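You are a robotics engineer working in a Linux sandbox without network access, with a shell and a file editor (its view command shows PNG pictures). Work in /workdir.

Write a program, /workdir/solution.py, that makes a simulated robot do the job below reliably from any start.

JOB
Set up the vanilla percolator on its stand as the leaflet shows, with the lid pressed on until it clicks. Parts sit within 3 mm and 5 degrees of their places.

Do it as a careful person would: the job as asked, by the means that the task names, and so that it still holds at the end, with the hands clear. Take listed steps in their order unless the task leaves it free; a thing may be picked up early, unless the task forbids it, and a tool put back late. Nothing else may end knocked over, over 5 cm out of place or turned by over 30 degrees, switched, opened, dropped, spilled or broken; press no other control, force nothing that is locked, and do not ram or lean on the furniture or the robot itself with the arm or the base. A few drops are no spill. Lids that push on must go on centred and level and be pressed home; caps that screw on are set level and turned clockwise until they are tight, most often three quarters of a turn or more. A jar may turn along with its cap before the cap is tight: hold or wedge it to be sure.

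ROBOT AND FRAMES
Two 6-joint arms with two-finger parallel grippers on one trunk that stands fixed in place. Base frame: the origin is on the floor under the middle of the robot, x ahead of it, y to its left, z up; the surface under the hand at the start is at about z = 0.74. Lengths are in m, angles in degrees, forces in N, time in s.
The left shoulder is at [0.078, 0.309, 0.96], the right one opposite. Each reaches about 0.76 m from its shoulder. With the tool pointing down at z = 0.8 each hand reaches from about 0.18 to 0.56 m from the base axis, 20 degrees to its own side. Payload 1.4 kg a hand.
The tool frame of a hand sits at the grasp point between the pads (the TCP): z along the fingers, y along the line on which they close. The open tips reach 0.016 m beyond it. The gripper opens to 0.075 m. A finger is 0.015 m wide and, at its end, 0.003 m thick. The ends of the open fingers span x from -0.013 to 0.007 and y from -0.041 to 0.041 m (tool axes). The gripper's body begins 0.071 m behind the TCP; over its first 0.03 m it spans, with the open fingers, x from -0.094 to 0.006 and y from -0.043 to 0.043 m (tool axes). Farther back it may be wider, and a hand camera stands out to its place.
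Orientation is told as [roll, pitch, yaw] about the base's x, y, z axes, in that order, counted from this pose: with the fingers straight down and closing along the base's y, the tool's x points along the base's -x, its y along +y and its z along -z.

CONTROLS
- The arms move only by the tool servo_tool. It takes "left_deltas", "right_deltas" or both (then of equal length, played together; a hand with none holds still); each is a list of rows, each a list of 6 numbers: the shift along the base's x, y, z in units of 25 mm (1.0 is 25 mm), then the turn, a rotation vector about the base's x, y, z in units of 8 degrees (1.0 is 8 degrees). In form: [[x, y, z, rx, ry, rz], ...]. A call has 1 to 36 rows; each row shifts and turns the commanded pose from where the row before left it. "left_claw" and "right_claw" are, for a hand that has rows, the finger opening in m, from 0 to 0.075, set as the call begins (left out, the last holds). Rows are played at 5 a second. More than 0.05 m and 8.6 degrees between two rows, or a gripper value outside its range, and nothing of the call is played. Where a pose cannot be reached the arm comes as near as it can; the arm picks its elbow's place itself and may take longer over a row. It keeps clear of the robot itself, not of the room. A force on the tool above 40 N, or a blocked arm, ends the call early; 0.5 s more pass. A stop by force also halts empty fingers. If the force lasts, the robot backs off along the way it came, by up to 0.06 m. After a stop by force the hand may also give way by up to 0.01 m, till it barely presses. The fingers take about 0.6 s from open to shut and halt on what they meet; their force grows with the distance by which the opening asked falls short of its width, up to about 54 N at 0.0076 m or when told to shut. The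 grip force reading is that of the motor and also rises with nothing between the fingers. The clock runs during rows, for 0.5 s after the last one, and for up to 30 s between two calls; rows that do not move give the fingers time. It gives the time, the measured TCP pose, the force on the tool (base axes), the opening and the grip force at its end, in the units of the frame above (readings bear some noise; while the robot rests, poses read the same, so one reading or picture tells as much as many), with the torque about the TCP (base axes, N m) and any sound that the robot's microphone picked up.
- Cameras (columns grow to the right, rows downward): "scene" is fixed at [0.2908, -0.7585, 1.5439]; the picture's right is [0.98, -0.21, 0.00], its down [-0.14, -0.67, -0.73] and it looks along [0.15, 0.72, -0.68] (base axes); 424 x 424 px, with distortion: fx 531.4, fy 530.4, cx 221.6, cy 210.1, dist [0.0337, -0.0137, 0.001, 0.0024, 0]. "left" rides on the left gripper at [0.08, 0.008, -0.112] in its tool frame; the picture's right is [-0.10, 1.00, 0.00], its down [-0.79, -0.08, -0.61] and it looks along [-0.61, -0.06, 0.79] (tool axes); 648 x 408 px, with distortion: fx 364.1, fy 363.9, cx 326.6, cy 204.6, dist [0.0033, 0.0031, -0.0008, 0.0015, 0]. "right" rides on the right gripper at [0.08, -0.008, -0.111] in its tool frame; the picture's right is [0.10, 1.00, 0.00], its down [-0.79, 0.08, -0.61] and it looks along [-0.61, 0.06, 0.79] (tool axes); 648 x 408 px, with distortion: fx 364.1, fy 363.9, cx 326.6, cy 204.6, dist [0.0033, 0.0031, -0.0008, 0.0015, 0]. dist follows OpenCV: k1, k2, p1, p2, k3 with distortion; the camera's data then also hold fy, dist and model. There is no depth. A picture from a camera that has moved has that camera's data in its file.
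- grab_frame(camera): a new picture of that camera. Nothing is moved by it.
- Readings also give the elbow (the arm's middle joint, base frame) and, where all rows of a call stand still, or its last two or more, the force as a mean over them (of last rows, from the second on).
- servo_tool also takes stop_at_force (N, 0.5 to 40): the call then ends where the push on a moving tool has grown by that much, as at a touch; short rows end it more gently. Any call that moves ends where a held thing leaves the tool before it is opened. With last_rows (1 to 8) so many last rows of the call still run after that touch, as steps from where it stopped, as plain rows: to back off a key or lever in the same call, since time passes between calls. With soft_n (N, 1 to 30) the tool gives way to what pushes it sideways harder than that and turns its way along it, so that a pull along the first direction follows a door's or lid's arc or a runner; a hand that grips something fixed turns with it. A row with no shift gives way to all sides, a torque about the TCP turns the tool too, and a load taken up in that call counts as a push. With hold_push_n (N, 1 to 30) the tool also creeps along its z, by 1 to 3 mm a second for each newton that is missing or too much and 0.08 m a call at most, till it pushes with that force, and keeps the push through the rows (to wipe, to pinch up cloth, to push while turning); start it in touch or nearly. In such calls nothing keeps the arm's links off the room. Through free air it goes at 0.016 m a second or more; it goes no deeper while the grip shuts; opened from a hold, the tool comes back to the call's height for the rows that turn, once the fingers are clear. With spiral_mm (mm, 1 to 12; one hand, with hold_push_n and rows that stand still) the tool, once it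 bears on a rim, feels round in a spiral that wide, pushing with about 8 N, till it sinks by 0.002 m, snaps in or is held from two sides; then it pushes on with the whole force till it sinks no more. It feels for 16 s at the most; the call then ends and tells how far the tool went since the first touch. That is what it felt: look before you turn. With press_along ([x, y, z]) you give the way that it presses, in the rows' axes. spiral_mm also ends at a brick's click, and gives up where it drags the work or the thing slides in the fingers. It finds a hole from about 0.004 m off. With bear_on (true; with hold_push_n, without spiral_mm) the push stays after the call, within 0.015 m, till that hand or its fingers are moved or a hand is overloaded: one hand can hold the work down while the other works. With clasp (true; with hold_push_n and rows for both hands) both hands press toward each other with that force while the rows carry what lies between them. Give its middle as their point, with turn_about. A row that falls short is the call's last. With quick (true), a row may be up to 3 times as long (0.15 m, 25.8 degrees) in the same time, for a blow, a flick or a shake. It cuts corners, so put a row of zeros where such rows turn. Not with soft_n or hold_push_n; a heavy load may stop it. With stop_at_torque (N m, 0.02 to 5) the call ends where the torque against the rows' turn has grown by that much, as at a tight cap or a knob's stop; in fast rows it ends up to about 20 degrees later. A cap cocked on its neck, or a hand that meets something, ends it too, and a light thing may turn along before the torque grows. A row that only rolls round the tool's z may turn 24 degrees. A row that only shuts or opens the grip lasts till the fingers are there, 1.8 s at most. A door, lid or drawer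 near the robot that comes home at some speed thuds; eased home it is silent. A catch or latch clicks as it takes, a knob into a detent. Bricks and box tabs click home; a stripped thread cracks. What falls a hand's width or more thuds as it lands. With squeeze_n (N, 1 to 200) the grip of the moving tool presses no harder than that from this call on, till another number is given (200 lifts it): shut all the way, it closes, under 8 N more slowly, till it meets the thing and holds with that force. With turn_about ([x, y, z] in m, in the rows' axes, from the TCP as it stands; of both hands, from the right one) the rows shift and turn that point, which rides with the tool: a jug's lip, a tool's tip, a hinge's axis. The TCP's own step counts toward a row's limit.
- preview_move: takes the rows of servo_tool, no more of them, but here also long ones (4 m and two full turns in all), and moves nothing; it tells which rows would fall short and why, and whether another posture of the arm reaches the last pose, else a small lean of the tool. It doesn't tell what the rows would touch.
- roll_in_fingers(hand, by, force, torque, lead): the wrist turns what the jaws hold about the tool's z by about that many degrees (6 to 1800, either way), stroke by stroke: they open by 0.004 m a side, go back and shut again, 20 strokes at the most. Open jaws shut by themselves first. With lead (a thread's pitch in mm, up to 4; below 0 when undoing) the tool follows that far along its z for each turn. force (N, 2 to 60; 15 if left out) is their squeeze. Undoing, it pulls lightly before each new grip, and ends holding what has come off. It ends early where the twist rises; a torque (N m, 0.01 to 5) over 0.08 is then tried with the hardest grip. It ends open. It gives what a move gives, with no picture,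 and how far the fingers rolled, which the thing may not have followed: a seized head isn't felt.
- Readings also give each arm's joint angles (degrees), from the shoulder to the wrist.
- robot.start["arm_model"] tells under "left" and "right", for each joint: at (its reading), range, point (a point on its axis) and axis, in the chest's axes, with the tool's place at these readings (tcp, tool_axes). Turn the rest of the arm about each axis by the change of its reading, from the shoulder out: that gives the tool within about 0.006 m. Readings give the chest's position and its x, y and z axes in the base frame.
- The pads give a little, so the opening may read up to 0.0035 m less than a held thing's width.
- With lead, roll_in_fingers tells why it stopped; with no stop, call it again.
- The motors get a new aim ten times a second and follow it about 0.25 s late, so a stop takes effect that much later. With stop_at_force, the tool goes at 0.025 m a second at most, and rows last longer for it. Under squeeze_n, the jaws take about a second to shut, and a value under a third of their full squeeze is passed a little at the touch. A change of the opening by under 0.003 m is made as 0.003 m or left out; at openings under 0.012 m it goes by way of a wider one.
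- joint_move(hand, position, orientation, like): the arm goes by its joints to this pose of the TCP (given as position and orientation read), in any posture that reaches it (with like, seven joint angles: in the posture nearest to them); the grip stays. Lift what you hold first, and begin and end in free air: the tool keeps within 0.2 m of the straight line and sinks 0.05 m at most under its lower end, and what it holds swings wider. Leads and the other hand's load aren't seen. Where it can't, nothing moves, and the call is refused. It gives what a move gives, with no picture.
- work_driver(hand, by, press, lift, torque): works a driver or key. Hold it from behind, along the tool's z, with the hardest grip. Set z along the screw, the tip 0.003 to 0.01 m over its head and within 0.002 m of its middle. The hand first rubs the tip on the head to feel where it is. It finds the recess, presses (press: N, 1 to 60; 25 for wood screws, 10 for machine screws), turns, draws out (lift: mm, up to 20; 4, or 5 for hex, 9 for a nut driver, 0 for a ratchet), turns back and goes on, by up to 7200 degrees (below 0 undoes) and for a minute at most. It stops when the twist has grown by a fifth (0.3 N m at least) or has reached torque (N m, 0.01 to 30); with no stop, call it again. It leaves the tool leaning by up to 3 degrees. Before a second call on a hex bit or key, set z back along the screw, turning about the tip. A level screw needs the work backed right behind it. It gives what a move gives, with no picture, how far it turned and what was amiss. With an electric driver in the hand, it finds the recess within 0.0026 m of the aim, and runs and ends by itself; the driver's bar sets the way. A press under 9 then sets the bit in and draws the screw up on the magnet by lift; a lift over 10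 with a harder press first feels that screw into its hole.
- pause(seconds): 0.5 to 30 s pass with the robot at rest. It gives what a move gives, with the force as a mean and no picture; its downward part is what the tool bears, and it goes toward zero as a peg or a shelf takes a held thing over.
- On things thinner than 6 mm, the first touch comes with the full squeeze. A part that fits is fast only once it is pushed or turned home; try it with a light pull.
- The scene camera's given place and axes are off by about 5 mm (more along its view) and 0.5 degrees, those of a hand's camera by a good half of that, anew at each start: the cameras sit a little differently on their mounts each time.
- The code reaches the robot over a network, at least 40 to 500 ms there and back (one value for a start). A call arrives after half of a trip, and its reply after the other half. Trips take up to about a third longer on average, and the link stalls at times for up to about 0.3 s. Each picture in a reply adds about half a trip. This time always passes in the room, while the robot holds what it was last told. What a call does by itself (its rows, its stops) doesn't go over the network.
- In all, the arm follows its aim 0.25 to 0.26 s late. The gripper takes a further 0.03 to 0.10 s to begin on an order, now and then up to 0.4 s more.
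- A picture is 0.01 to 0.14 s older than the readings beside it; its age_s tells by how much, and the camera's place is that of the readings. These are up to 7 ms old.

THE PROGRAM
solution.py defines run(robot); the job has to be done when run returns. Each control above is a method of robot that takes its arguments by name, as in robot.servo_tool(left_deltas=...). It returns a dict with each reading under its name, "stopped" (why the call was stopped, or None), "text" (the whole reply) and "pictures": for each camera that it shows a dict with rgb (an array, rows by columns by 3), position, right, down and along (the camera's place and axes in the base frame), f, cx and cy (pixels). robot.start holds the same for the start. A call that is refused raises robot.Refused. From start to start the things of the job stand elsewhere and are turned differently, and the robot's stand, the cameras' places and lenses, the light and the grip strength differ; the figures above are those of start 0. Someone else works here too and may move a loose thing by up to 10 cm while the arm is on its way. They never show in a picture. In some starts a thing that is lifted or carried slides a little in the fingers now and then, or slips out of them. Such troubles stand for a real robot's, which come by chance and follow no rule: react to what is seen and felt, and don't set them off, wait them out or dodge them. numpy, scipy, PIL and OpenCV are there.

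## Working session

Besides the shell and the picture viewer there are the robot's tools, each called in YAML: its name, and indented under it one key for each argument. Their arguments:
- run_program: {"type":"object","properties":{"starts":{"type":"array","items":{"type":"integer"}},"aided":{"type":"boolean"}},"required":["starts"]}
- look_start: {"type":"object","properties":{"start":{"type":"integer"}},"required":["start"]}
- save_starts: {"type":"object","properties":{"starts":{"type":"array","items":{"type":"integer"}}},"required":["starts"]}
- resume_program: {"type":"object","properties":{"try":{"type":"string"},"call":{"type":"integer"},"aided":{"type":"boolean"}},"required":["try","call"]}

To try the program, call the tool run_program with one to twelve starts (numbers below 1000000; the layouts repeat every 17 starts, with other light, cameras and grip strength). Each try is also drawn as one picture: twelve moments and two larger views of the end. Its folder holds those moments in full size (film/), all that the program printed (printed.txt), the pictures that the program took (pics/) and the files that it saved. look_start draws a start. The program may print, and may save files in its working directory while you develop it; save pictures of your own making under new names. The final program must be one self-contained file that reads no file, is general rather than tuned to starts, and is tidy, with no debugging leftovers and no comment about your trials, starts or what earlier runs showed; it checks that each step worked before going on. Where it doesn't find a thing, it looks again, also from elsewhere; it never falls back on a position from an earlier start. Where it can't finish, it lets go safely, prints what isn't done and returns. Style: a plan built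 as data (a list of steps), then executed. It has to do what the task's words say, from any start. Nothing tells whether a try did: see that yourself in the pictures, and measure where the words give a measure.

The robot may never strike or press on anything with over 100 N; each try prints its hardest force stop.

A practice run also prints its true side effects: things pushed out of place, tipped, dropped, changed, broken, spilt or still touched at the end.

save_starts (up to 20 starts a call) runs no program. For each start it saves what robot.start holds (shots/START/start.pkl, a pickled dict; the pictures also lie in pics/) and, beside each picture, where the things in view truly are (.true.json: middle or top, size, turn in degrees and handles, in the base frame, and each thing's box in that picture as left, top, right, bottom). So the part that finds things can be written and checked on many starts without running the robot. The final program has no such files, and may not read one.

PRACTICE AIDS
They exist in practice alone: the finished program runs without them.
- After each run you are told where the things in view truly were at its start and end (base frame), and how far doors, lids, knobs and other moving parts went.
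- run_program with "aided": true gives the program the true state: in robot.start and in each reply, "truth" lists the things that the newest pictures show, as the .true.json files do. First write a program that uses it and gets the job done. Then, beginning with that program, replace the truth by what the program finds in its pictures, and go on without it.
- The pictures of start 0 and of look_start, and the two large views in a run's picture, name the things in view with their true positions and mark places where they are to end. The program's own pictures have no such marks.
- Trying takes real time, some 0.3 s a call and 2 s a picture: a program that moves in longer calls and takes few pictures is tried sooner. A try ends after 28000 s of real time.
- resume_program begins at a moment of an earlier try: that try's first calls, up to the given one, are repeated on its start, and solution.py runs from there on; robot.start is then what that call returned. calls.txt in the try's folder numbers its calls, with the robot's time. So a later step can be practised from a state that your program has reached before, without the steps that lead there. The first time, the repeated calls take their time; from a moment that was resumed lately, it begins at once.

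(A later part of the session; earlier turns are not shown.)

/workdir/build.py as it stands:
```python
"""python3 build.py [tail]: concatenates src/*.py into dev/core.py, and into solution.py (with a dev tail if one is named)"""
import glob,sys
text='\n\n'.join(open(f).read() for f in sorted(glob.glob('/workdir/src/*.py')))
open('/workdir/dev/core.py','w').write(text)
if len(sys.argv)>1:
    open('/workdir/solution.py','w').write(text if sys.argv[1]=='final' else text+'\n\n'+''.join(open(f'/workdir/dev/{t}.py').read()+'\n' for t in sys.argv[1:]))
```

```bash
cd /workdir; for r in 026_start123 027_start123 027_start140 027_start146 028_start163 022_start95; do echo "== $r"; grep -B9 -A1 "TROUBLE the body slipped" runs/$r/log.txt | cut -c1-230; done
```

```text
== 026_start123
#92 t171 r travel n23 [-179.0 243.3  71.8] lag [-3.0 -0.9 1.8] F [-0.7, -1.5, -0.4] w75.0 
#93 t172 r settle n3 [-175.7 245.0  69.2] lag [-2.3 0.5 0.8] F [-0.7, 0.7, -0.5] w75.0 
  #94 sight_rest body q0.43 m[87]/[194] [-116.4 245.6  15.6] tilt 86.6 moved [ 1.1 0.4 -1.4] 0.4deg ERR [ 0.5 0.6 -0.8] truetilt 86
#95 t174 r take n7 [-167.7 248.9  40.4] lag [-1.6 -0.7 3.3] F [-3.5, -5.8, 0.6] w75.0 
  #96 sight_rest body q0.39 m[79]/[194] [-117.1 246.0  16.2] tilt 88.5 moved [0.3 0.2 0.1] 2.0deg ERR [-0.3 0.8 -1.6] truetilt 86
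#97 t176 r take n4 [-164.7 251.4  24.1] lag [-1.5 0.0 2.4] F [-2.2, -5.3, 1.6] w75.0 
#98 t178 r grip n4 [-162.1 253.6  26.3] lag [1.2 2.3 4.5] F [0.3, 0.6, 0.5] w53.2 
#99 t182 r take n11 body [-119.8 240.6  36.1] tilt 86.3 lag [ -4.9 -5.6 -13.6] F [-0.3, -0.5, -1.6] w51.6 
  #100 sight_load body q0.45 m[84]/[177] [-119.8 241.6  34.4] tilt 84.7 moved [-0.0 1.0 -1.7] 1.6deg ERR [ 3.1 -0.5 0.5] truetilt 89
TROUBLE the body slipped out of the fingers
#101 t184 r travel n73 [-192.6 206.9 114.1] lag [0.0 0.0 0.0] F [1.9, 2.2, 1.2] w31.6 STOP stopped in row 7 (right hand): the held thing left the tool; the commanded pose is now the measured one
--
#111 t216 l travel n10 [-219.3 109.9  69.3] lag [ 1.7 -0.7 0.4] F [0.5, -0.4, -0.3] w74.8 
  #112 sight_rest body q0.52 m[107]/[195] [-165.3 129.5  17.2] tilt 87.2 moved [ 0.1 -0.1 1.0] 1.0deg ERR [0.5 0.7 0.4] truetilt 86
#113 t218 l take n7 [-216.2 115.7  39.8] lag [-0.8 -2.7 0.8] F [-0.1, -0.2, 0.8] w74.8 
#114 t219 l settle n3 [-215.5 118.4  38.2] lag [-0.8 -2.2 0.0] F [-0.2, 0.7, 0.2] w74.8 
  #115 sight_rest body q0.47 m[96]/[193] [-164.5 130.0  17.1] tilt 87.1 moved [0.7 0.4 0.4] 0.5deg ERR [1.4 1.1 0.3] truetilt 86
#116 t221 l take n3 [-211.9 121.2  25.3] lag [ 0.4 -2.7 0.0] F [-0.4, -0.1, 0.6] w74.8 
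#117 t223 l grip n4 [-211.6 123.3  24.3] lag [ 0.7 -0.6 -1.0] F [0.8, -0.5, 2.0] w52.9 
#118 t225 l take n10 body [-166.0 133.0  45.4] tilt 86.5 lag [-1.5 1.1 -8.4] F [0.3, -0.7, -2.2] w51.8 
  #119 sight_load body q0.56 m[104]/[175] [-166.4 133.0  43.3] tilt 86.6 moved [-0.5 -0.0 -2.0] 0.3deg ERR [1.5 1.8 0.9] truetilt 86
TROUBLE the body slipped out of the fingers
#120 t229 l travel n66 [-228.2 141.5 117.1] lag [0.0 0.0 0.0] F [0.6, -3.0, 0.3] w5.3 STOP stopped in row 6 (left hand): the held thing left the tool; the commanded pose is now the measured one
== 027_start123
#97 t172 r settle n3 [-168.2 238.1  70.2] lag [ 0.3 -0.6 -4.5] F [1.7, 2.7, 0.2] w75.0 
  #98 sight_rest body q0.50 m[102]/[196] [-116.6 244.8  18.6] tilt 87.0 moved [ 0.9 -0.0 1.1] 0.5deg ERR [ 0.2 -0.3 1.9] truetilt 86
#99 t175 r take n7 [-165.6 244.7  46.0] lag [-0.4 -1.3 1.2] F [1.9, 3.3, -1.4] w75.0 
#100 t176 r settle n3 [-165.1 245.4  40.4] lag [-0.3 -1.3 1.2] F [-0.1, 0.3, 1.0] w75.0 
  #101 sight_rest body q0.50 m[99]/[189] [-116.5 244.6  18.3] tilt 87.3 moved [0.8 0.2 0.1] 0.5deg ERR [ 0.4 -0.3 1.4] truetilt 86
#102 t178 r take n3 [-163.4 249.0  27.2] lag [-0.1 -1.0 1.2] F [-2.8, -6.3, -0.5] w75.0 
#103 t180 r grip n4 [-162.0 249.4  27.0] lag [ 1.3 -0.6 1.0] F [0.0, -0.4, 0.9] w51.6 
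#104 t182 r take n10 body [-119.4 238.1  41.5] tilt 86.3 lag [ -2.6 -7.3 -12.4] F [-3.4, -5.0, -0.2] w51.6 
  #105 sight_load body q0.52 m[95]/[173] [-118.6 238.1  41.4] tilt 86.4 moved [ 0.8 -0.0 -0.1] 0.6deg ERR [ 2.3 -0.2 2.2] truetilt 86
TROUBLE the body slipped out of the fingers
#106 t186 r travel n75 [-187.7 203.9 111.8] lag [0.0 0.0 0.0] F [-1.8, -1.2, -2.5] w8.2 STOP stopped in row 7 (right hand): the held thing left the tool; the commanded pose is now the measured one
== 027_start140
#116 t232 r settle n3 [-169.0 237.9  70.5] lag [-0.1 -3.2 0.8] F [-1.6, -3.0, -0.4] w75.1 
  #117 sight_rest body q0.49 m[102]/[197] [-117.3 244.6  17.9] tilt 87.1 moved [ 0.3 -0.7 1.1] 1.0deg ERR [-0.5 -0.4 1.1] truetilt 86
#118 t235 r take n7 [-166.1 245.6  39.5] lag [-0.9 -3.5 -0.4] F [-1.0, -2.6, -0.2] w75.1 
  #119 sight_rest body q0.50 m[100]/[190] [-117.1 244.5  17.7] tilt 86.9 moved [ 0.3 -0.2 0.1] 0.2deg ERR [-0.2 -0.5 1.1] truetilt 86
#120 t237 r take n3 [-164.7 249.1  28.8] lag [-1.1 -3.5 1.8] F [-1.1, -1.1, 0.6] w75.1 
#121 t238 r settle n3 [-163.4 250.3  28.2] lag [-0.4 -2.1 3.0] F [-0.6, -1.6, 0.2] w75.1 
#122 t241 r grip n4 [-162.4 251.1  28.0] lag [ 0.6 -1.2 2.8] F [-0.5, -2.1, 0.4] w51.3 
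#123 t243 r take n10 body [-120.1 240.4  39.5] tilt 86.1 lag [ -3.6 -7.5 -13.6] F [-1.2, -0.2, -3.1] w51.3 
  #124 sight_load body q0.38 m[68]/[169] [-121.0 244.5  30.2] tilt 85.9 moved [-0.9 4.1 -9.2] 1.5deg ERR [-1.2 -0.6 -6.6] truetilt 86
TROUBLE the body slipped out of the fingers
#125 t248 r travel n74 [-197.7 196.5 121.4] lag [0.0 0.0 0.0] F [-1.6, -3.6, 0.0] w11.5 STOP stopped in row 8 (right hand): the held thing left the tool; the commanded pose is now the measured one
== 027_start146
#117 t259 l travel n7 [-88.1 404.0 70.1] lag [ 1.1 -0.0 -0.9] F [1.3, 0.9, 1.0] w74.9 
  #118 sight_rest body q0.51 m[104]/[195] [-85.1 354.6 17.0] tilt 86.8 moved [0.6 0.2 1.1] 1.1deg ERR [0.0 1.1 0.5] truetilt 86
#119 t262 l take n7 [-85.7 402.8 40.3] lag [0.3 0.5 0.4] F [3.8, -0.5, -0.5] w74.9 
  #120 sight_rest body q0.48 m[98]/[192] [-84.8 354.7 16.8] tilt 86.7 moved [ 0.5 -0.1 -0.0] 0.2deg ERR [0.2 1.2 0.3] truetilt 86
#121 t264 l take n3 [-82.6 402.7 28.9] lag [2.0 1.3 2.6] F [0.0, 1.2, 0.6] w74.9 
#122 t266 l settle n3 [-84.9 401.9 26.1] lag [1.2 1.6 2.3] F [1.2, 0.3, 0.9] w74.9 
#123 t268 l grip n4 [-85.7 401.2 24.6] lag [0.4 0.9 0.8] F [1.6, -0.8, 0.5] w51.8 
#124 t271 l take n10 body [-91.3 354.1 45.1] tilt 86.9 lag [-4.6 0.4 -7.1] F [0.0, 0.1, -2.3] w51.8 
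  #125 sight_load body q0.54 m[99]/[174] [-91.4 353.6 44.7] tilt 86.8 moved [-0.1 -0.5 -0.4] 0.5deg ERR [0.2 0.1 0.2] truetilt 87
TROUBLE the body slipped out of the fingers
#126 t280 l travel n69 [-96.1 309.3 126.9] lag [0.0 0.0 0.0] F [1.4, 0.2, -1.5] w22.1 STOP stopped in row 34 (left hand): the held thing left the tool; the commanded pose is now the measured one heard: thud
== 028_start163
#119 t218 l <genexpr> n3 [-82.7 399.5 30.7] lag [ 2.0 -1.4 2.2] F [4.0, 0.3, 0.0] w74.9 
#120 t220 l <genexpr> n3 [-84.6 398.9 30.4] lag [ 0.4 -2.4 -0.3] F [-1.4, -0.6, -0.7] w74.9 
#121 t221 l <genexpr> n3 [-84.3 400.5 32.0] lag [-0.5 -1.8 -1.3] F [-0.1, 0.1, -0.2] w74.9 
  #122 sight_rest body q0.55 m[109]/[189] [-84.7 355.1 17.0] tilt 86.5 moved [ 0.0 -0.1 0.5] 0.3deg ERR [0.4 1.6 0.8] truetilt 86
#123 t222 l <genexpr> n3 [-82.2 399.2 24.6] lag [ 2.1 -2.2 4.7] F [-0.1, -0.4, 0.6] w74.9 
#124 t223 l <genexpr> n3 [-83.4 400.2 19.3] lag [ 2.0 -1.2 4.4] F [0.5, 0.0, 0.4] w74.9 
#125 t226 l <genexpr> n4 [-84.5 399.3 17.9] lag [ 0.9 -2.2 3.1] F [0.8, -0.3, 0.7] w50.8 
#126 t228 l <genexpr> n10 body [-90.1 355.5 44.3] tilt 86.3 lag [-3.9 -2.1 -5.6] F [0.6, -0.4, -2.7] w50.8 
  #127 sight_load body q0.54 m[93]/[162] [-91.1 356.3 44.2] tilt 86.9 moved [-1.0 0.8 -0.1] 0.5deg ERR [2.0 0.8 1.6] truetilt 87
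TROUBLE the body slipped out of the fingers
#128 t231 l <genexpr> n71 [-126.8 403.3  99.7] lag [0.0 0.0 0.0] F [-3.4, -0.7, -0.2] w22.3 STOP stopped in row 6 (left hand): the held thing left the tool; the commanded pose is now the measured one
== 022_start95
#104 t230 l travel n7 [-84.2 411.0 73.1] lag [ 1.4 -0.1 2.5] F [0.2, -0.9, -0.3] w74.7 
  #105 sight_rest body q0.51 m[105]/[197] [-84.4 354.7 16.9] tilt 87.0 moved [ 0.5 -0.1 1.5] 1.9deg ERR [0.6 1.2 0.3] truetilt 86
#106 t232 l take n7 [-82.0 407.1 42.4] lag [2.2 1.4 2.5] F [-0.2, 0.4, 0.7] w74.7 
#107 t234 l settle n3 [-85.0 405.5 38.2] lag [0.8 0.9 1.0] F [-1.2, -0.6, -0.7] w74.7 
  #108 sight_rest body q0.50 m[102]/[193] [-84.2 353.9 17.0] tilt 86.8 moved [ 0.2 -0.8 0.1] 0.1deg ERR [0.8 0.5 0.5] truetilt 86
#109 t236 l take n3 [-83.6 403.1 26.9] lag [1.6 1.3 2.9] F [0.0, 0.4, 1.1] w74.7 
#110 t239 l grip n4 [-83.2 401.1 26.1] lag [ 2.0 -0.7 2.2] F [-0.3, -0.1, 0.5] w53.6 
#111 t242 l take n10 body [-88.1 354.2 46.8] tilt 86.8 lag [-2.0 0.9 -5.5] F [0.0, -0.6, -2.3] w53.6 
  #112 sight_load body q0.59 m[113]/[182] [-86.9 353.6 45.8] tilt 86.7 moved [ 1.2 -0.6 -1.1] 1.3deg ERR [1.1 0.1 0.4] truetilt 86
TROUBLE the body slipped out of the fingers
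#113 t245 l travel n69 [-129.6 409.2 113.7] lag [0.0 0.0 0.0] F [-0.8, -0.6, 0.2] w33.7 STOP stopped in row 7 (left hand): the held thing left the tool; the commanded pose is now the measured one
--
  #139 sight_rest body q0.67 m[139]/[199] [-104.5 157.0  24.0] tilt 86.1 moved [-0.3 -0.2 -0.4] 0.6deg ERR [0.0 0.7 0.0] truetilt 86
#140 t305 l travel n7 [-52.5 166.0 82.2] lag [0.2 0.4 2.3] F [-8.0, 3.8, -1.0] w74.7 
  #141 sight_rest body q0.67 m[137]/[194] [-104.7 157.3  24.7] tilt 86.7 moved [-0.2 0.2 0.7] 0.6deg ERR [-0.2 0.8 0.2] truetilt 86
#142 t308 l take n7 [-50.7 162.2 51.1] lag [0.3 1.9 2.1] F [-2.0, 1.4, -0.1] w74.7 
#143 t309 l settle n3 [-50.3 159.1 47.6] lag [0.9 0.3 0.8] F [6.3, -2.7, -1.0] w74.7 
  #144 sight_rest body q0.65 m[128]/[188] [-104.6 157.0  24.4] tilt 86.5 moved [-0.0 -0.2 0.0] 0.1deg ERR [-0.1 0.7 0.1] truetilt 86
#145 t312 l take n3 [-48.7 157.7 36.6] lag [1.8 1.1 3.1] F [-0.1, 0.9, -0.2] w74.7 
#146 t313 l settle n3 [-49.6 158.5 35.2] lag [2.1 1.7 2.7] F [0.7, 1.3, -0.2] w74.7 
#147 t316 l grip n4 [-51.4 157.8 33.7] lag [0.2 1.0 1.3] F [0.8, -1.3, 1.1] w51.2 
TROUBLE the body slipped out of the fingers
#148 t319 l take n10 [-53.3 159.8 65.2] lag [0.0 0.0 0.0] F [4.3, -3.4, -0.6] w27.7 STOP stopped in row 10 (left hand): the held thing left the tool; the commanded pose is now the measured one
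```

```bash
cd /workdir; sed -n 1,135p src/i_plan.py
```

```text
# ---------------------------------------------------------------- planning grips


@dataclass(frozen=True)
class Seat:
    """How a part comes to rest. Heights are in mm."""
    onto: str | None = None  # the part on whose axis it sits; None: the stand
    height: float = 0  # of the seat over the origin of that part
    clear: float = 0  # over the seat, where the part first comes near something
    gates: tuple = ()  # over the seat, where it has to enter a narrow opening
    drop: float = 0  # over the seat, where the fingers have to let go


SEATS = {"beaker": Seat(None, 16.3, clear=4.5, gates=(4.5,)),
         "plate": Seat(None, 85.8, clear=17.5, gates=(17.5,)),
         "body": Seat("plate", -20, clear=30, gates=(10,)),
         "sieve": Seat("body", 33.6, clear=56, gates=(56,)),
         "basket": Seat("sieve", 4, clear=78, gates=(78, 52), drop=6),
         "disc": Seat("sieve", 68, clear=14, gates=(14,)),
         "lid": Seat("body", 80.8, clear=34, gates=(8,))}
BODY_IN_CUP = frame(np.array([-50, 245.3, 1.7]) * MM)


@dataclass(frozen=True)
class Grip:
    """Where a part may be gripped. Lengths are in mm."""
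    radius: float  # of the wall between the pads
    low: float  # the height of the fingers' lowest corner
    reach: float  # the point of the tool's z axis that lies on the part's axis
    cost: float = 0
    leans: tuple = (-165, 180)  # the range of the tool's lean from the part's axis, in degrees


# At the leans that are left out for the body, the fingers would only catch its flange when it lies.
GRIPS = {"beaker": [Grip(24.2, 34, 7), Grip(24.2, 42, 8, 0.4), Grip(24, 22, 7, 0.4)],
         "plate": [Grip(27.9, -2.5, 9), Grip(27.9, 1.5, 9, 0.6)],
         "body": [Grip(26, 40, 7, leans=(-165, 40)), Grip(26, 50, 8, leans=(-165, -50)),
                  Grip(26, 37, 7, leans=(82.5, 180))],
         "sieve": [Grip(5.9, 63, 9), Grip(5.9, 68, 10, 0.5), Grip(5.9, 40, 10, 1)],
         "basket": [Grip(22, 50, 9), Grip(22, 53, 9, 0.8), Grip(22, 24, 7, 1)],
         "disc": [Grip(12, 4.7, 10)],
         "lid": [Grip(29.4, 22, 7), Grip(29.4, 30, 8, 0.4), Grip(29.4, 10, 7, 0.4)]}
# A part that lies is better gripped deeper by so many mm, so that it can slide a little without getting away.
DEEPER = (0, 3.5, 7)
# A part that lies hemmed in may also be taken by its ends: the span between them and the reach, in mm.
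END_GRIPS = {"beaker": (55.6, 20), "basket": (63.9, 18), "lid": (43.4, 29)}
# Headings at which the pads lie flat on the plate, each with how far askew the fingers may come, to turn it.
PLATE_HEADINGS = np.array([(sense * heading, sense * askew) for sense in (1, -1) for heading, askew in
                           [(73, -16), (73, -8), (73, 0), (90, 0), (107, 0), (107, 8), (107, 16)]]) * DEG
SPINS = spin(np.arange(36) * 10 * DEG)
APPROACH = 45 * MM
HOVER = 14 * MM
LIFT = 30 * MM
DRAG = 45 * MM
COST_LIMIT = 14


@dataclass
class Move:
    """A way for one hand to take a part up and to set it down."""
    side: str
    hold: Hold
    grasp: np.ndarray  # the tool's pose in the part's axes before the fingers shut
    goal: np.ndarray
    way_in: np.ndarray  # from the grip to where the hand waits before it
    cost: float


def seat_of(cell, name):
    """The pose in which a part is to sit, going by what is already in place."""
    onto, height = SEATS[name].onto, SEATS[name].height
    below = cell.places[onto] if onto in cell.seated else seat_of(cell, onto) if onto else WORLD
    return below @ frame(UP * height * MM)


def in_seat(cell, name):
    """Whether a part, as it was last measured, sits where it belongs."""
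    if name not in cell.places:
        return False
    pose = cell.places[name]
    miss = middle_of(name, pose) - middle_of(name, seat_of(cell, name))
    square = SHAPES[name].turned or abs(pose[1, 0]) < math.sin(3 * DEG)
    return length(miss[:2]) < 2.7 * MM and abs(miss[2]) < 3 * MM and tilt_of(pose) < 4.5 * DEG and square


@cache
def grasps(name):
    """Tool poses in the part's axes before and after the fingers shut, the width between the pads,
    and the costs for the part when it stands and when it lies."""
    shape, found = SHAPES[name], []
    for grip, deeper in product(GRIPS[name], DEEPER if shape.turned else DEEPER[:1]):
        leans, reach = np.arange(grip.leans[0], grip.leans[1] + 1, 7.5) * DEG, grip.reach - deeper
        for lean in leans[abs(np.sin(leans)) > 0.7] if deeper else leans:
            height = grip.low + (16 - reach) * math.cos(lean) + 5 * abs(math.sin(lean))
            for heading, askew in [(0, 0)] if shape.turned else PLATE_HEADINGS:
                tool = tool_pose(UP * height * MM, lean, heading) @ frame(-UP * reach * MM)
                points, margins = hand_cloud(round(2 * grip.radius + 1))
                gaps = shape.distance(apply(tool, points), HORIZON + margins) - margins * (margins > 4 * MM)
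                if gaps.min() > -0.2 * MM:
                    cost = grip.cost + min(((lean - 38 * DEG) / (35 * DEG)) ** 2, 1.5) + abs(askew) / (10 * DEG)
                    found.append((spin(askew) @ tool, tool, 2 * grip.radius * MM,
                                  cost + 0.3 * deeper, cost - 0.3 * deeper))
    for sense in (1, -1) if name in END_GRIPS else ():
        span, reach = np.array(END_GRIPS[name]) * MM
        tool = tool_pose(UP * span / 2, 90 * DEG, 0) @ spin(sense * 90 * DEG) @ frame(-UP * reach)
        found.append((tool, tool, span, np.inf, 4))
    return [np.array(column) for column in zip(*found)]


def spins_of(name):
    return SPINS if SHAPES[name].turned else SPINS[:1]


def wide(width):
    """The opening with which the fingers go round a part."""
    return min(OPEN, 1.25 * width + 10 * MM)


def loose(width):
    """The opening with which they leave it."""
    return min(OPEN, width + 14 * MM)


def backed(tools, distance):
    return shifted(tools, -distance * axis_of(tools))


def reach_cost(cell, side, tools, rise):
    """How awkward it is to have the tool at these poses, to lift it from there and to back it away."""
    costs = np.full(tools.shape[:-2], np.inf)
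    camera = point_at(tools, [84 * MM, 0, -117 * MM])
    likely = (axis_of(tools)[..., 2] < 0.15) & (camera[..., 2] > 10 * MM)
    likely[likely] = cell.posture(side, tools[likely], 0)[1] > -8 * DEG
    if likely.any():
        tools = tools[likely]
```

```bash
cd /workdir; grep -H "held thing left" runs/0[12][0-9]_*/log.txt | sed 's/runs\///; s/\/log.txt:/ /; s/lag.*w\([0-9.]*\) STOP stopped in/w\1/; s/(.*hand): the held.*measured one//' | cut -c1-150; grep -h -i "slip\|slid" runs/027_start146/*.txt | grep -v "TROUBLE\|PRINT" | head
```

```text
016_start54 #110 t236 l travel n58 [-79.0 318.9 126.3] w13.2 row 34 
016_start54 #202 t403 r travel n34 [ 18.6 -245.5 156.9] w17.7 row 6 
016_start65 #45 t98 r travel n28 [-89.5 167.8 142.6] w27.3 row 7 
020_start81 #136 t289 r travel n24 [-102.0  83.3 233.8] w0.0 row 11  heard: thud
021_start99 #73 t152 l take n9 [ 77.0 204.4 50.1] w5.0 row 9 
022_start87 #140 t252 l take n10 [-110.6 -98.4 105.3] w0.0 row 9 
022_start95 #113 t245 l travel n69 [-129.6 409.2 113.7] w33.7 row 7 
022_start95 #148 t319 l take n10 [-53.3 159.8 65.2] w27.7 row 10 
022_start99 #213 t377 r take n10 [-95.7 34.1 109.9] w0.0 row 10 
025_start105 #181 t338 r take n9 [ 25.1 -245.4  97.7] w0.0 row 9 
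025_start118 #38 t81 l travel n39 [-75.8 162.2 138.2] w23.7 row 6 
026_start120 #68 t158 l travel n38 [-69.1 161.0 118.9] w0.0 row 4 
026_start123 #101 t184 r travel n73 [-192.6 206.9 114.1] w31.6 row 7 
026_start123 #120 t229 l travel n66 [-228.2 141.5 117.1] w5.3 row 6 
027_start123 #106 t186 r travel n75 [-187.7 203.9 111.8] w8.2 row 7 
027_start140 #71 t146 l travel n35 [-15.0 239.5 121.9] w26.3 row 10 
027_start140 #125 t248 r travel n74 [-197.7 196.5 121.4] w11.5 row 8 
027_start146 #78 t172 l travel n35 [ -0.2 242.3 114.4] w35.2 row 9 
027_start146 #126 t280 l travel n69 [-96.1 309.3 126.9] w22.1 row 34  heard: thud
027_start146 #191 t408 r take n10 [ -88.3 -166.9 114.5] w0.0 row 10 
027_start146 #239 t505 r take n11 [-100.1 -258.1 109.0] w0.0 row 11 
027_start146 #254 t540 r travel n36 [ -93.5 -261.7 168.3] w0.0 row 6 
027_start156 #188 t331 r take n10 [ 29.4 -246.6 101.8] w28.2 row 10 
027_start95 #41 t102 r travel n35 [-64.9 152.5 105.1] w11.4 row 6 
027_start95 #87 t204 l take n10 [ 76.5 209.8 45.3] w33.8 row 10 
028_start143 #414 t777 r <genexpr> n35 [ 14.9 -256.5 128.3] w4.3 row 6 
028_start149 #212 t432 r <genexpr> n11 [-104.1  81.0 115.2] w0.0 row 11 
028_start163 #128 t231 l <genexpr> n71 [-126.8 403.3  99.7] w22.3 row 6 
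029_start162 #48 t112 r take n10 [-32.7 148.5 86.0] w11.2 row 10 
029_start174 #132 t289 r take n10 [-200.4 156.0  67.2] w30.7 row 10 
===== slide the basket over the stem
===== slide the basket over the stem
===== slide the basket over the stem
Trying to put the bridge plate on the pins: the plate slipped out of the fingers.
Trying to hang the body in the plate: the body slipped out of the fingers.
Trying to lower the sieve into the body: the sieve slipped out of the fingers.
Trying to slide the basket over the stem: the basket slipped out of the fingers.
Trying to slide the basket over the stem: the basket slipped out of the fingers.
```

```bash
cd /workdir; ls dev/resume.txt 2>/dev/null; python3 build.py final; wc solution.py; head -40 solution.py; tail -8 solution.py; python3 -c "import ast;ast.parse(open('solution.py').read())"; grep -n "open(\|pickle\|truth" solution.py
```

```text
  2446  14766 118840 solution.py
import math
from collections import Counter
from collections.abc import Callable
from contextlib import contextmanager
from dataclasses import dataclass
from functools import cache
from itertools import product

import cv2
import numpy as np
from scipy.spatial import ConvexHull
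from scipy.spatial.transform import Rotation

MM = 0.001
DEG = math.pi / 180
UP = np.array([0.0, 0.0, 1.0])


# ---------------------------------------------------------------- rigid motions
# Poses are 4 x 4 matrices. The helpers also take stacks of them.

def length(v):
    return np.linalg.norm(v, axis=-1)


def unit(v):
    v = np.asarray(v, float)
    return v / np.maximum(length(v), 1e-12)[..., None]


def dot(a, b):
    return (a * b).sum(-1)


def from_segment(points, a, b):
    """The distances of points from the straight line between a and b."""
    share = np.clip(dot(points - a, b - a) / dot(b - a, b - a), 0, 1)
    return length(points - a - share[..., None] * (b - a))


    return plan[index:]


def run(robot):
    cell = Cell(robot)
    left = execute(cell, PLAN)
    withdraw(cell)
    print("Not done: " + "; ".join(step.text for step in left) + "." if left else "The percolator is set up.")
```

run_program:
  starts: [204,205,206,207,208,209,210,211,212,213,214,215]

```text
start 204: the program ran to its end; ended at 481 s after 279 calls; force stops 0; side effects: none; picture: runs/030_start204/film.png
truly, at the start (base frame, m): receiving beaker middle [0.451, 0.122, 0.776], turned 178.0 degrees; bridge plate middle [0.59, 0.16, 0.76], turned -90.0 degrees; percolator body middle [0.41, 0.236, 0.793], turned 57.0 degrees; stemmed sieve middle [0.363, -0.121, 0.784], turned 8.0 degrees; vanilla basket middle [0.445, -0.334, 0.78], turned 131.0 degrees; spreader disc middle [0.641, 0.0, 0.754], turned 124.0 degrees; percolator lid middle [0.542, -0.32, 0.776], turned 77.0 degrees; tape dispenser middle [0.3, -0.6, 0.936], turned 90.0 degrees; stapler arm middle [0.51, -0.609, 0.941], turned to -0.0 degrees (shut 0.0, open 9.0); stapler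 middle [0.51, -0.61, 0.916], turned 80.0 degrees; cheesecloth middle [0.58, 0.459, 0.768], its own corners [[0.564, 0.44, 0.749], [0.523, 0.351, 0.744], [0.556, 0.523, 0.77], [0.62, 0.607, 0.741]], 21% lying open; packing slip middle [0.37, -0.87, 0.9], turned 90.0 degrees
truly, at the end (base frame, m): receiving beaker middle [0.511, -0.04, 0.792], turned 140.0 degrees; bridge plate middle [0.51, -0.04, 0.839], turned -90.0 degrees; percolator body middle [0.511, -0.041, 0.859], turned 28.0 degrees; percolator lid middle [0.511, -0.041, 0.922], turned 106.0 degrees; stapler middle [0.51, -0.61, 0.916], turned 80.0 degrees; stapler arm middle [0.51, -0.609, 0.941], turned to -0.0 degrees (shut 0.0, open 9.0); cheesecloth middle [0.58, 0.459, 0.768], its own corners [[0.564, 0.44, 0.749], [0.523, 0.351, 0.744], [0.556, 0.523, 0.77], [0.62, 0.607, 0.741]], 21% lying open; percolator stand middle [0.51, -0.04, 0.799], turned -90.0 degrees; percolator board middle [0.53, -0.04, 0.76], turned -90.0 degrees
truly, parts that move: stapler arm turns from 0 (shut) to 9 (open) degrees: -0 at the start, -0 to -0 on the way, -0 at the end
The percolator is set up.

start 205: the program ran to its end; ended at 544 s after 306 calls; force stops 0; side effects: none; picture: runs/030_start205/film.png
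truly, at the start (base frame, m): receiving beaker middle [0.434, 0.072, 0.776], turned -51.0 degrees; bridge plate middle [0.59, 0.11, 0.76], turned -90.0 degrees; percolator body middle [0.414, 0.275, 0.767], turned -14.0 degrees; stemmed sieve middle [0.534, -0.263, 0.789], turned 32.0 degrees; vanilla basket middle [0.493, -0.375, 0.78], turned 95.0 degrees; spreader disc middle [0.607, -0.066, 0.754], turned -31.0 degrees; percolator lid middle [0.647, -0.414, 0.774], turned 72.0 degrees; cheesecloth middle [0.58, 0.409, 0.768], its own corners [[0.564, 0.39, 0.749], [0.523, 0.301, 0.744], [0.556, 0.473, 0.77], [0.62, 0.557, 0.741]], 21% lying open; percolator stand middle [0.51, -0.09, 0.799], turned -90.0 degrees; tape dispenser middle [0.3, -0.65, 0.936], turned 90.0 degrees; percolator board middle [0.53, -0.09, 0.76], turned -90.0 degrees; stapler middle [0.51, -0.66, 0.916], turned 80.0 degrees
truly, at the end (base frame, m): receiving beaker middle [0.511, -0.09, 0.792], turned -91.0 degrees; bridge plate middle [0.51, -0.09, 0.839], turned -90.0 degrees; percolator body middle [0.511, -0.09, 0.859], turned 177.0 degrees; percolator lid middle [0.511, -0.09, 0.922], turned 113.0 degrees; tape dispenser middle [0.3, -0.65, 0.936], turned 90.0 degrees; cheesecloth middle [0.58, 0.409, 0.768], its own corners [[0.564, 0.39, 0.749], [0.523, 0.301, 0.744], [0.556, 0.473, 0.77], [0.62, 0.557, 0.741]], 21% lying open; percolator stand middle [0.51, -0.09, 0.799], turned -90.0 degrees; stapler middle [0.51, -0.66, 0.916], turned 80.0 degrees; stapler arm middle [0.51, -0.659, 0.941], turned to -0.0 degrees (shut 0.0, open 9.0); percolator board middle [0.53, -0.09, 0.76], turned -90.0 degrees
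truly, parts that move: stapler arm turns from 0 (shut) to 9 (open) degrees: -0 at the start, -0 to -0 on the way, -0 at the end
The percolator is set up.

start 206: the program ran to its end; ended at 572 s after 307 calls; force stops 0; side effects: none; picture: runs/030_start206/film.png
truly, at the start (base frame, m): receiving beaker middle [0.399, 0.129, 0.776], turned 25.0 degrees; bridge plate middle [0.59, 0.21, 0.76], turned -90.0 degrees; percolator body middle [0.382, 0.243, 0.785], turned 157.0 degrees; stemmed sieve middle [0.401, -0.092, 0.789], turned -166.0 degrees; vanilla basket middle [0.341, -0.283, 0.761], turned 89.0 degrees; spreader disc middle [0.661, 0.121, 0.754], turned -172.0 degrees; percolator lid middle [0.472, -0.262, 0.776], turned -63.0 degrees; percolator stand middle [0.51, 0.01, 0.799], turned -90.0 degrees; percolator board middle [0.53, 0.01, 0.76], turned -90.0 degrees; cheesecloth middle [0.58, 0.509, 0.768], its own corners [[0.564, 0.49, 0.749], [0.523, 0.401, 0.744], [0.556, 0.573, 0.77], [0.62, 0.657, 0.741]], 21% lying open; tape dispenser middle [0.3, -0.55, 0.936], turned 90.0 degrees
truly, at the end (base frame, m): receiving beaker middle [0.511, 0.01, 0.792], turned 29.0 degrees; bridge plate middle [0.51, 0.009, 0.839], turned -90.0 degrees; percolator body middle [0.51, 0.009, 0.859], turned 137.0 degrees; percolator lid middle [0.51, 0.009, 0.922], turned -36.0 degrees; tape dispenser middle [0.3, -0.55, 0.936], turned 90.0 degrees; stapler middle [0.51, -0.56, 0.916], turned 80.0 degrees; stapler arm middle [0.51, -0.559, 0.941], turned to -0.0 degrees (shut 0.0, open 9.0); cheesecloth middle [0.58, 0.509, 0.768], its own corners [[0.564, 0.49, 0.749], [0.523, 0.401, 0.744], [0.556, 0.573, 0.77], [0.62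, 0.657, 0.741]], 21% lying open; percolator stand middle [0.51, 0.01, 0.799], turned -90.0 degrees; percolator board middle [0.53, 0.01, 0.76], turned -90.0 degrees
truly, parts that move: stapler arm turns from 0 (shut) to 9 (open) degrees: -0 at the start, -0 to -0 on the way, -0 at the end
Trying to slide the basket over the stem: the basket has turned in the fingers.
Trying to slide the basket over the stem: the basket has turned in the fingers.
Trying to slide the basket over the stem: the basket needs a new grip.
The percolator is set up.

start 207: the program ran to its end; ended at 613 s after 321 calls; force stops 0; side effects: none; picture: runs/030_start207/film.png
truly, at the start (base frame, m): receiving beaker middle [0.375, 0.049, 0.773], turned -174.0 degrees; bridge plate middle [0.59, 0.06, 0.76], turned -90.0 degrees; percolator body middle [0.501, 0.261, 0.767], turned -162.0 degrees; stemmed sieve middle [0.413, -0.282, 0.789], turned 104.0 degrees; vanilla basket middle [0.542, -0.385, 0.78], turned -118.0 degrees; spreader disc middle [0.592, -0.262, 0.76], turned -108.0 degrees; percolator lid middle [0.647, -0.424, 0.776], turned 34.0 degrees; percolator stand middle [0.51, -0.14, 0.799], turned -90.0 degrees; cheesecloth middle [0.581, 0.359, 0.767], its own corners [[0.564, 0.341, 0.749], [0.528, 0.252, 0.741], [0.557, 0.423, 0.77], [0.62, 0.507, 0.741]], 21% lying open; percolator board middle [0.53, -0.14, 0.76], turned -90.0 degrees; stapler middle [0.51, -0.71, 0.916], turned 80.0 degrees
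truly, at the end (base frame, m): receiving beaker middle [0.511, -0.14, 0.792], turned 132.0 degrees; bridge plate middle [0.51, -0.14, 0.839], turned -90.0 degrees; percolator body middle [0.51, -0.14, 0.859], turned -155.0 degrees; percolator lid middle [0.51, -0.14, 0.922], turned 71.0 degrees; cheesecloth middle [0.582, 0.359, 0.766], its own corners [[0.565, 0.341, 0.748], [0.522, 0.253, 0.741], [0.558, 0.424, 0.769], [0.62, 0.507, 0.741]], 22% lying open; percolator stand middle [0.51, -0.14, 0.799], turned -90.0 degrees; percolator board middle [0.53, -0.14, 0.76], turned -90.0 degrees; tape dispenser middle [0.3, -0.7, 0.936], turned 90.0 degrees; stapler middle [0.51, -0.71, 0.916], turned 80.0 degrees; stapler arm middle [0.51, -0.709, 0.941], turned to -0.0 degrees (shut 0.0, open 9.0)
truly, parts that move: stapler arm turns from 0 (shut) to 9 (open) degrees: -0 at the start, -0 to -0 on the way, -0 at the end
Trying to hang the body in the plate: the body slipped out of the fingers.
Trying to hang the body in the plate: the body slipped out of the fingers.
The percolator is set up.

start 208: the program ran to its end; ended at 693 s after 366 calls; force stops 0; side effects: none; picture: runs/030_start208/film.png
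truly, at the start (base frame, m): receiving beaker middle [0.397, 0.077, 0.776], turned 32.0 degrees; bridge plate middle [0.59, 0.11, 0.76], turned -90.0 degrees; percolator body middle [0.349, 0.161, 0.767], turned -96.0 degrees; stemmed sieve middle [0.415, -0.184, 0.789], turned 66.0 degrees; vanilla basket middle [0.414, -0.462, 0.762], turned 8.0 degrees; spreader disc middle [0.646, -0.07, 0.754], turned -147.0 degrees; percolator lid middle [0.602, -0.343, 0.776], turned 39.0 degrees; percolator stand middle [0.51, -0.09, 0.799], turned -90.0 degrees; percolator board middle [0.53, -0.09, 0.76], turned -90.0 degrees; cheesecloth middle [0.58, 0.409, 0.768], its own corners [[0.564, 0.39, 0.749], [0.523, 0.301, 0.744], [0.556, 0.473, 0.77], [0.62, 0.557, 0.741]], 21% lying open; tape dispenser middle [0.3, -0.65, 0.936], turned 90.0 degrees
truly, at the end (base frame, m): receiving beaker middle [0.51, -0.09, 0.792], turned -5.0 degrees; bridge plate middle [0.51, -0.09, 0.839], turned -90.0 degrees; percolator body middle [0.511, -0.091, 0.859], turned 132.0 degrees; percolator lid middle [0.511, -0.091, 0.922], turned 61.0 degrees; tape dispenser middle [0.3, -0.65, 0.936], turned 90.0 degrees; cheesecloth middle [0.58, 0.409, 0.768], its own corners [[0.564, 0.39, 0.749], [0.523, 0.301, 0.744], [0.556, 0.473, 0.77], [0.62, 0.557, 0.741]], 21% lying open; percolator stand middle [0.51, -0.09, 0.799], turned -90.0 degrees; stapler middle [0.51, -0.66, 0.916], turned 80.0 degrees; stapler arm middle [0.51, -0.659, 0.941], turned to -0.0 degrees (shut 0.0, open 9.0); percolator board middle [0.53, -0.09, 0.76], turned -90.0 degrees
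truly, parts that move: stapler arm turns from 0 (shut) to 9 (open) degrees: -0 at the start, -0 to -0 on the way, -0 at the end
Trying to put the bridge plate on the pins: the sieve has been moved.
The percolator is set up.

start 209: the program ran to its end; ended at 681 s after 327 calls; force stops 0; side effects: none; picture: runs/030_start209/film.png
truly, at the start (base frame, m): receiving beaker middle [0.478, 0.172, 0.776], turned 41.0 degrees; bridge plate middle [0.64, 0.21, 0.76], turned -90.0 degrees; percolator body middle [0.473, 0.284, 0.793], turned -157.0 degrees; stemmed sieve middle [0.457, -0.133, 0.789], turned -42.0 degrees; vanilla basket middle [0.462, -0.263, 0.78], turned 95.0 degrees; spreader disc middle [0.7, 0.021, 0.754], turned 150.0 degrees; percolator lid middle [0.569, -0.295, 0.776], turned -33.0 degrees; tape dispenser middle [0.35, -0.55, 0.936], turned 90.0 degrees; stapler arm middle [0.56, -0.559, 0.941], turned to -0.0 degrees (shut 0.0, open 9.0); stapler middle [0.56, -0.56, 0.916], turned 80.0 degrees; packing slip middle [0.42, -0.82, 0.9], turned 90.0 degrees; cheesecloth middle [0.63, 0.509, 0.768], its own corners [[0.614, 0.49, 0.749], [0.573, 0.401, 0.744], [0.606, 0.573, 0.77], [0.67, 0.657, 0.741]], 21% lying open
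truly, at the end (base frame, m): receiving beaker middle [0.561, 0.01, 0.792], turned -6.0 degrees; bridge plate middle [0.56, 0.01, 0.839], turned -90.0 degrees; percolator body middle [0.56, 0.01, 0.859], turned 177.0 degrees; percolator lid middle [0.56, 0.01, 0.922], turned -3.0 degrees; tape dispenser middle [0.35, -0.55, 0.936], turned 90.0 degrees; stapler middle [0.56, -0.56, 0.916], turned 80.0 degrees; stapler arm middle [0.56, -0.559, 0.941], turned to -0.0 degrees (shut 0.0, open 9.0); cheesecloth middle [0.63, 0.509, 0.768], its own corners [[0.614, 0.49, 0.749], [0.573, 0.401, 0.744], [0.606, 0.573, 0.77], [0.67, 0.657, 0.741]], 21% lying open
truly, parts that move: stapler arm turns from 0 (shut) to 9 (open) degrees: -0 at the start, -0 to -0 on the way, -0 at the end
The percolator is set up.

start 210: the program ran to its end; ended at 657 s after 300 calls; force stops 0; side effects: none; picture: runs/030_start210/film.png
truly, at the start (base frame, m): receiving beaker middle [0.484, 0.055, 0.776], turned 87.0 degrees; bridge plate middle [0.59, 0.06, 0.76], turned -90.0 degrees; percolator body middle [0.398, 0.08, 0.793], turned -126.0 degrees; stemmed sieve middle [0.41, -0.261, 0.789], turned 88.0 degrees; vanilla basket middle [0.495, -0.347, 0.78], turned -178.0 degrees; spreader disc middle [0.538, -0.256, 0.754], turned -176.0 degrees; percolator lid middle [0.59, -0.431, 0.776], turned 77.0 degrees; tape dispenser middle [0.3, -0.7, 0.936], turned 90.0 degrees; cheesecloth middle [0.58, 0.359, 0.768], its own corners [[0.564, 0.34, 0.749], [0.523, 0.251, 0.744], [0.556, 0.423, 0.77], [0.62, 0.507, 0.741]], 21% lying open; stapler arm middle [0.51, -0.709, 0.941], turned to -0.0 degrees (shut 0.0, open 9.0); stapler middle [0.51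, -0.71, 0.916], turned 80.0 degrees
truly, at the end (base frame, m): receiving beaker middle [0.511, -0.14, 0.792], turned 47.0 degrees; bridge plate middle [0.511, -0.14, 0.839], turned -90.0 degrees; percolator body middle [0.51, -0.14, 0.859], turned -154.0 degrees; percolator lid middle [0.51, -0.14, 0.922], turned 120.0 degrees; cheesecloth middle [0.58, 0.359, 0.768], its own corners [[0.564, 0.34, 0.749], [0.523, 0.251, 0.744], [0.556, 0.423, 0.77], [0.62, 0.507, 0.741]], 21% lying open; percolator stand middle [0.51, -0.14, 0.799], turned -90.0 degrees; percolator board middle [0.53, -0.14, 0.76], turned -90.0 degrees; tape dispenser middle [0.3, -0.7, 0.936], turned 90.0 degrees; stapler middle [0.51, -0.71, 0.916], turned 80.0 degrees; stapler arm middle [0.51, -0.709, 0.941], turned to -0.0 degrees (shut 0.0, open 9.0)
truly, parts that move: stapler arm turns from 0 (shut) to 9 (open) degrees: -0 at the start, -0 to -0 on the way, -0 at the end
The percolator is set up.

start 211: the program ran to its end; ended at 593 s after 327 calls; force stops 0; side effects: none; picture: runs/030_start211/film.png
truly, at the start (base frame, m): receiving beaker middle [0.527, 0.291, 0.774], turned -125.0 degrees; bridge plate middle [0.59, 0.16, 0.76], turned -90.0 degrees; percolator body middle [0.437, 0.277, 0.793], turned 16.0 degrees; stemmed sieve middle [0.406, -0.139, 0.789], turned 51.0 degrees; vanilla basket middle [0.425, -0.29, 0.78], turned -141.0 degrees; spreader disc middle [0.625, -0.151, 0.754], turned 86.0 degrees; percolator lid middle [0.538, -0.296, 0.776], turned 81.0 degrees; tape dispenser middle [0.3, -0.6, 0.936], turned 90.0 degrees; stapler arm middle [0.51, -0.609, 0.941], turned to -0.0 degrees (shut 0.0, open 9.0); stapler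 middle [0.51, -0.61, 0.916], turned 80.0 degrees; cheesecloth middle [0.58, 0.459, 0.768], its own corners [[0.564, 0.44, 0.749], [0.523, 0.351, 0.744], [0.556, 0.523, 0.77], [0.62, 0.607, 0.741]], 21% lying open
truly, at the end (base frame, m): receiving beaker middle [0.511, -0.041, 0.792], turned 148.0 degrees; bridge plate middle [0.51, -0.04, 0.839], turned -90.0 degrees; percolator body middle [0.51, -0.039, 0.859], turned -22.0 degrees; percolator lid middle [0.51, -0.039, 0.922], turned 109.0 degrees; stapler middle [0.51, -0.61, 0.916], turned 80.0 degrees; stapler arm middle [0.51, -0.609, 0.941], turned to -0.0 degrees (shut 0.0, open 9.0); cheesecloth middle [0.58, 0.459, 0.768], its own corners [[0.564, 0.44, 0.749], [0.523, 0.351, 0.744], [0.556, 0.523, 0.77], [0.62, 0.607, 0.741]], 21% lying open; percolator stand middle [0.51, -0.04, 0.799], turned -90.0 degrees; percolator board middle [0.53, -0.04, 0.76], turned -90.0 degrees
truly, parts that move: stapler arm turns from 0 (shut) to 9 (open) degrees: -0 at the start, -0 to -0 on the way, -0 at the end
Trying to put the bridge plate on the pins: the basket has been moved.
The percolator is set up.

start 212: the program ran to its end; ended at 520 s after 271 calls; force stops 0; side effects: none; picture: runs/030_start212/film.png
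truly, at the start (base frame, m): receiving beaker middle [0.425, 0.294, 0.773], turned 149.0 degrees; bridge plate middle [0.59, 0.16, 0.76], turned -90.0 degrees; percolator body middle [0.484, 0.089, 0.793], turned -114.0 degrees; stemmed sieve middle [0.41, -0.001, 0.789], turned 95.0 degrees; vanilla basket middle [0.401, -0.283, 0.78], turned -138.0 degrees; spreader disc middle [0.55, -0.155, 0.754], turned -80.0 degrees; percolator lid middle [0.544, -0.224, 0.776], turned 89.0 degrees; cheesecloth middle [0.58, 0.459, 0.768], its own corners [[0.564, 0.44, 0.749], [0.523, 0.351, 0.744], [0.556, 0.523, 0.77], [0.62, 0.607, 0.741]], 21% lying open; percolator stand middle [0.51, -0.04, 0.799], turned -90.0 degrees; percolator board middle [0.53, -0.04, 0.76], turned -90.0 degrees; tape dispenser middle [0.3, -0.6, 0.936], turned 90.0 degrees
truly, at the end (base frame, m): receiving beaker middle [0.51, -0.041, 0.792], turned 69.0 degrees; bridge plate middle [0.51, -0.04, 0.839], turned -90.0 degrees; percolator body middle [0.51, -0.04, 0.859], turned -120.0 degrees; percolator lid middle [0.51, -0.04, 0.922], turned 107.0 degrees; tape dispenser middle [0.3, -0.6, 0.936], turned 90.0 degrees; stapler middle [0.51, -0.61, 0.916], turned 80.0 degrees; stapler arm middle [0.51, -0.609, 0.941], turned to -0.0 degrees (shut 0.0, open 9.0); cheesecloth middle [0.58, 0.459, 0.768], its own corners [[0.564, 0.44, 0.749], [0.523, 0.351, 0.744], [0.556, 0.523, 0.77], [0.62, 0.607, 0.741]], 21% lying open; percolator stand middle [0.51, -0.04, 0.799], turned -90.0 degrees; percolator board middle [0.53, -0.04, 0.76], turned -90.0 degrees
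truly, parts that move: stapler arm turns from 0 (shut) to 9 (open) degrees: -0 at the start, -0 to -0 on the way, -0 at the end
The percolator is set up.

start 213: the program ran to its end; ended at 514 s after 300 calls; force stops 0; side effects: none; picture: runs/030_start213/film.png
truly, at the start (base frame, m): receiving beaker middle [0.482, 0.062, 0.776], turned -166.0 degrees; bridge plate middle [0.59, 0.11, 0.76], turned -90.0 degrees; percolator body middle [0.358, 0.218, 0.785], turned -131.0 degrees; stemmed sieve middle [0.374, -0.087, 0.786], turned -3.0 degrees; vanilla basket middle [0.48, -0.296, 0.78], turned -19.0 degrees; spreader disc middle [0.612, -0.205, 0.754], turned -15.0 degrees; percolator lid middle [0.608, -0.364, 0.776], turned 73.0 degrees; tape dispenser middle [0.3, -0.65, 0.936], turned 90.0 degrees; stapler arm middle [0.51, -0.659, 0.941], turned to -0.0 degrees (shut 0.0, open 9.0); stapler middle [0.51, -0.66, 0.916], turned 80.0 degrees; cheesecloth middle [0.58, 0.409, 0.768], its own corners [[0.564, 0.39, 0.749], [0.523, 0.301, 0.744], [0.556, 0.473, 0.77], [0.62, 0.557, 0.741]], 21% lying open
truly, at the end (base frame, m): receiving beaker middle [0.511, -0.089, 0.792], turned -143.0 degrees; bridge plate middle [0.51, -0.089, 0.839], turned -90.0 degrees; percolator body middle [0.511, -0.089, 0.859], turned 158.0 degrees; percolator lid middle [0.511, -0.089, 0.922], turned 107.0 degrees; tape dispenser middle [0.3, -0.65, 0.936], turned 90.0 degrees; cheesecloth middle [0.58, 0.409, 0.768], its own corners [[0.564, 0.39, 0.749], [0.523, 0.301, 0.744], [0.556, 0.473, 0.77], [0.62, 0.557, 0.741]], 21% lying open; percolator stand middle [0.51, -0.09, 0.799], turned -90.0 degrees; stapler middle [0.51, -0.66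, 0.916], turned 80.0 degrees; stapler arm middle [0.51, -0.659, 0.941], turned to -0.0 degrees (shut 0.0, open 9.0); percolator board middle [0.53, -0.09, 0.76], turned -90.0 degrees
truly, parts that move: stapler arm turns from 0 (shut) to 9 (open) degrees: -0 at the start, -0 to -0 on the way, -0 at the end
The percolator is set up.

start 214: the program ran to its end; ended at 594 s after 284 calls; force stops 0; side effects: none; picture: runs/030_start214/film.png
truly, at the start (base frame, m): receiving beaker middle [0.489, 0.046, 0.776], turned -90.0 degrees; bridge plate middle [0.59, 0.06, 0.76], turned -90.0 degrees; percolator body middle [0.426, 0.258, 0.767], turned 167.0 degrees; stemmed sieve middle [0.423, -0.306, 0.789], turned -140.0 degrees; vanilla basket middle [0.413, -0.397, 0.78], turned 80.0 degrees; spreader disc middle [0.621, -0.273, 0.754], turned 71.0 degrees; percolator lid middle [0.618, -0.419, 0.776], turned 123.0 degrees; tape dispenser middle [0.3, -0.7, 0.936], turned 90.0 degrees; stapler middle [0.51, -0.71, 0.916], turned 80.0 degrees; stapler arm middle [0.51, -0.709, 0.941], turned to -0.0 degrees (shut 0.0, open 9.0); cheesecloth middle [0.58, 0.359, 0.768], its own corners [[0.564, 0.34, 0.749], [0.523, 0.251, 0.744], [0.556, 0.423, 0.77], [0.62, 0.507, 0.741]], 21% lying open
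truly, at the end (base frame, m): receiving beaker middle [0.51, -0.14, 0.792], turned -136.0 degrees; bridge plate middle [0.51, -0.14, 0.839], turned -90.0 degrees; percolator body middle [0.51, -0.139, 0.859], turned -25.0 degrees; percolator lid middle [0.511, -0.139, 0.924], turned 158.0 degrees; cheesecloth middle [0.58, 0.359, 0.768], its own corners [[0.564, 0.34, 0.749], [0.523, 0.251, 0.744], [0.556, 0.423, 0.77], [0.62, 0.507, 0.741]], 21% lying open; percolator stand middle [0.51, -0.14, 0.799], turned -90.0 degrees; percolator board middle [0.53, -0.14, 0.76], turned -90.0 degrees; tape dispenser middle [0.3, -0.7, 0.936], turned 90.0 degrees; stapler middle [0.51, -0.71, 0.916], turned 80.0 degrees; stapler arm middle [0.51, -0.709, 0.941], turned to -0.0 degrees (shut 0.0, open 9.0)
truly, parts that move: stapler arm turns from 0 (shut) to 9 (open) degrees: -0 at the start, -0 to -0 on the way, -0 at the end
The percolator is set up.

start 215: the program ran to its end; ended at 548 s after 279 calls; force stops 0; side effects: none; picture: runs/030_start215/film.png
truly, at the start (base frame, m): receiving beaker middle [0.528, 0.245, 0.773], turned 101.0 degrees; bridge plate middle [0.59, 0.11, 0.76], turned -90.0 degrees; percolator body middle [0.407, 0.095, 0.793], turned 179.0 degrees; stemmed sieve middle [0.374, -0.124, 0.786], turned 15.0 degrees; vanilla basket middle [0.413, -0.407, 0.78], turned 41.0 degrees; spreader disc middle [0.637, -0.1, 0.754], turned -178.0 degrees; percolator lid middle [0.6, -0.31, 0.776], turned 2.0 degrees; percolator stand middle [0.51, -0.09, 0.799], turned -90.0 degrees; percolator board middle [0.53, -0.09, 0.76], turned -90.0 degrees; cheesecloth middle [0.58, 0.409, 0.768], its own corners [[0.564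, 0.39, 0.749], [0.523, 0.301, 0.744], [0.556, 0.473, 0.77], [0.62, 0.557, 0.741]], 21% lying open; tape dispenser middle [0.3, -0.65, 0.936], turned 90.0 degrees
truly, at the end (base frame, m): receiving beaker middle [0.51, -0.091, 0.792], turned 21.0 degrees; bridge plate middle [0.51, -0.09, 0.839], turned -90.0 degrees; percolator body middle [0.511, -0.09, 0.859], turned 148.0 degrees; percolator lid middle [0.511, -0.09, 0.922], turned 24.0 degrees; tape dispenser middle [0.3, -0.65, 0.936], turned 90.0 degrees; cheesecloth middle [0.58, 0.409, 0.768], its own corners [[0.564, 0.39, 0.749], [0.523, 0.301, 0.744], [0.556, 0.473, 0.77], [0.62, 0.557, 0.741]], 21% lying open; percolator stand middle [0.51, -0.09, 0.799], turned -90.0 degrees; stapler middle [0.51, -0.66, 0.916], turned 80.0 degrees; stapler arm middle [0.51, -0.659, 0.941], turned to -0.0 degrees (shut 0.0, open 9.0); percolator board middle [0.53, -0.09, 0.76], turned -90.0 degrees
truly, parts that move: stapler arm turns from 0 (shut) to 9 (open) degrees: -0 at the start, -0 to -0 on the way, -0 at the end
The percolator is set up.
```

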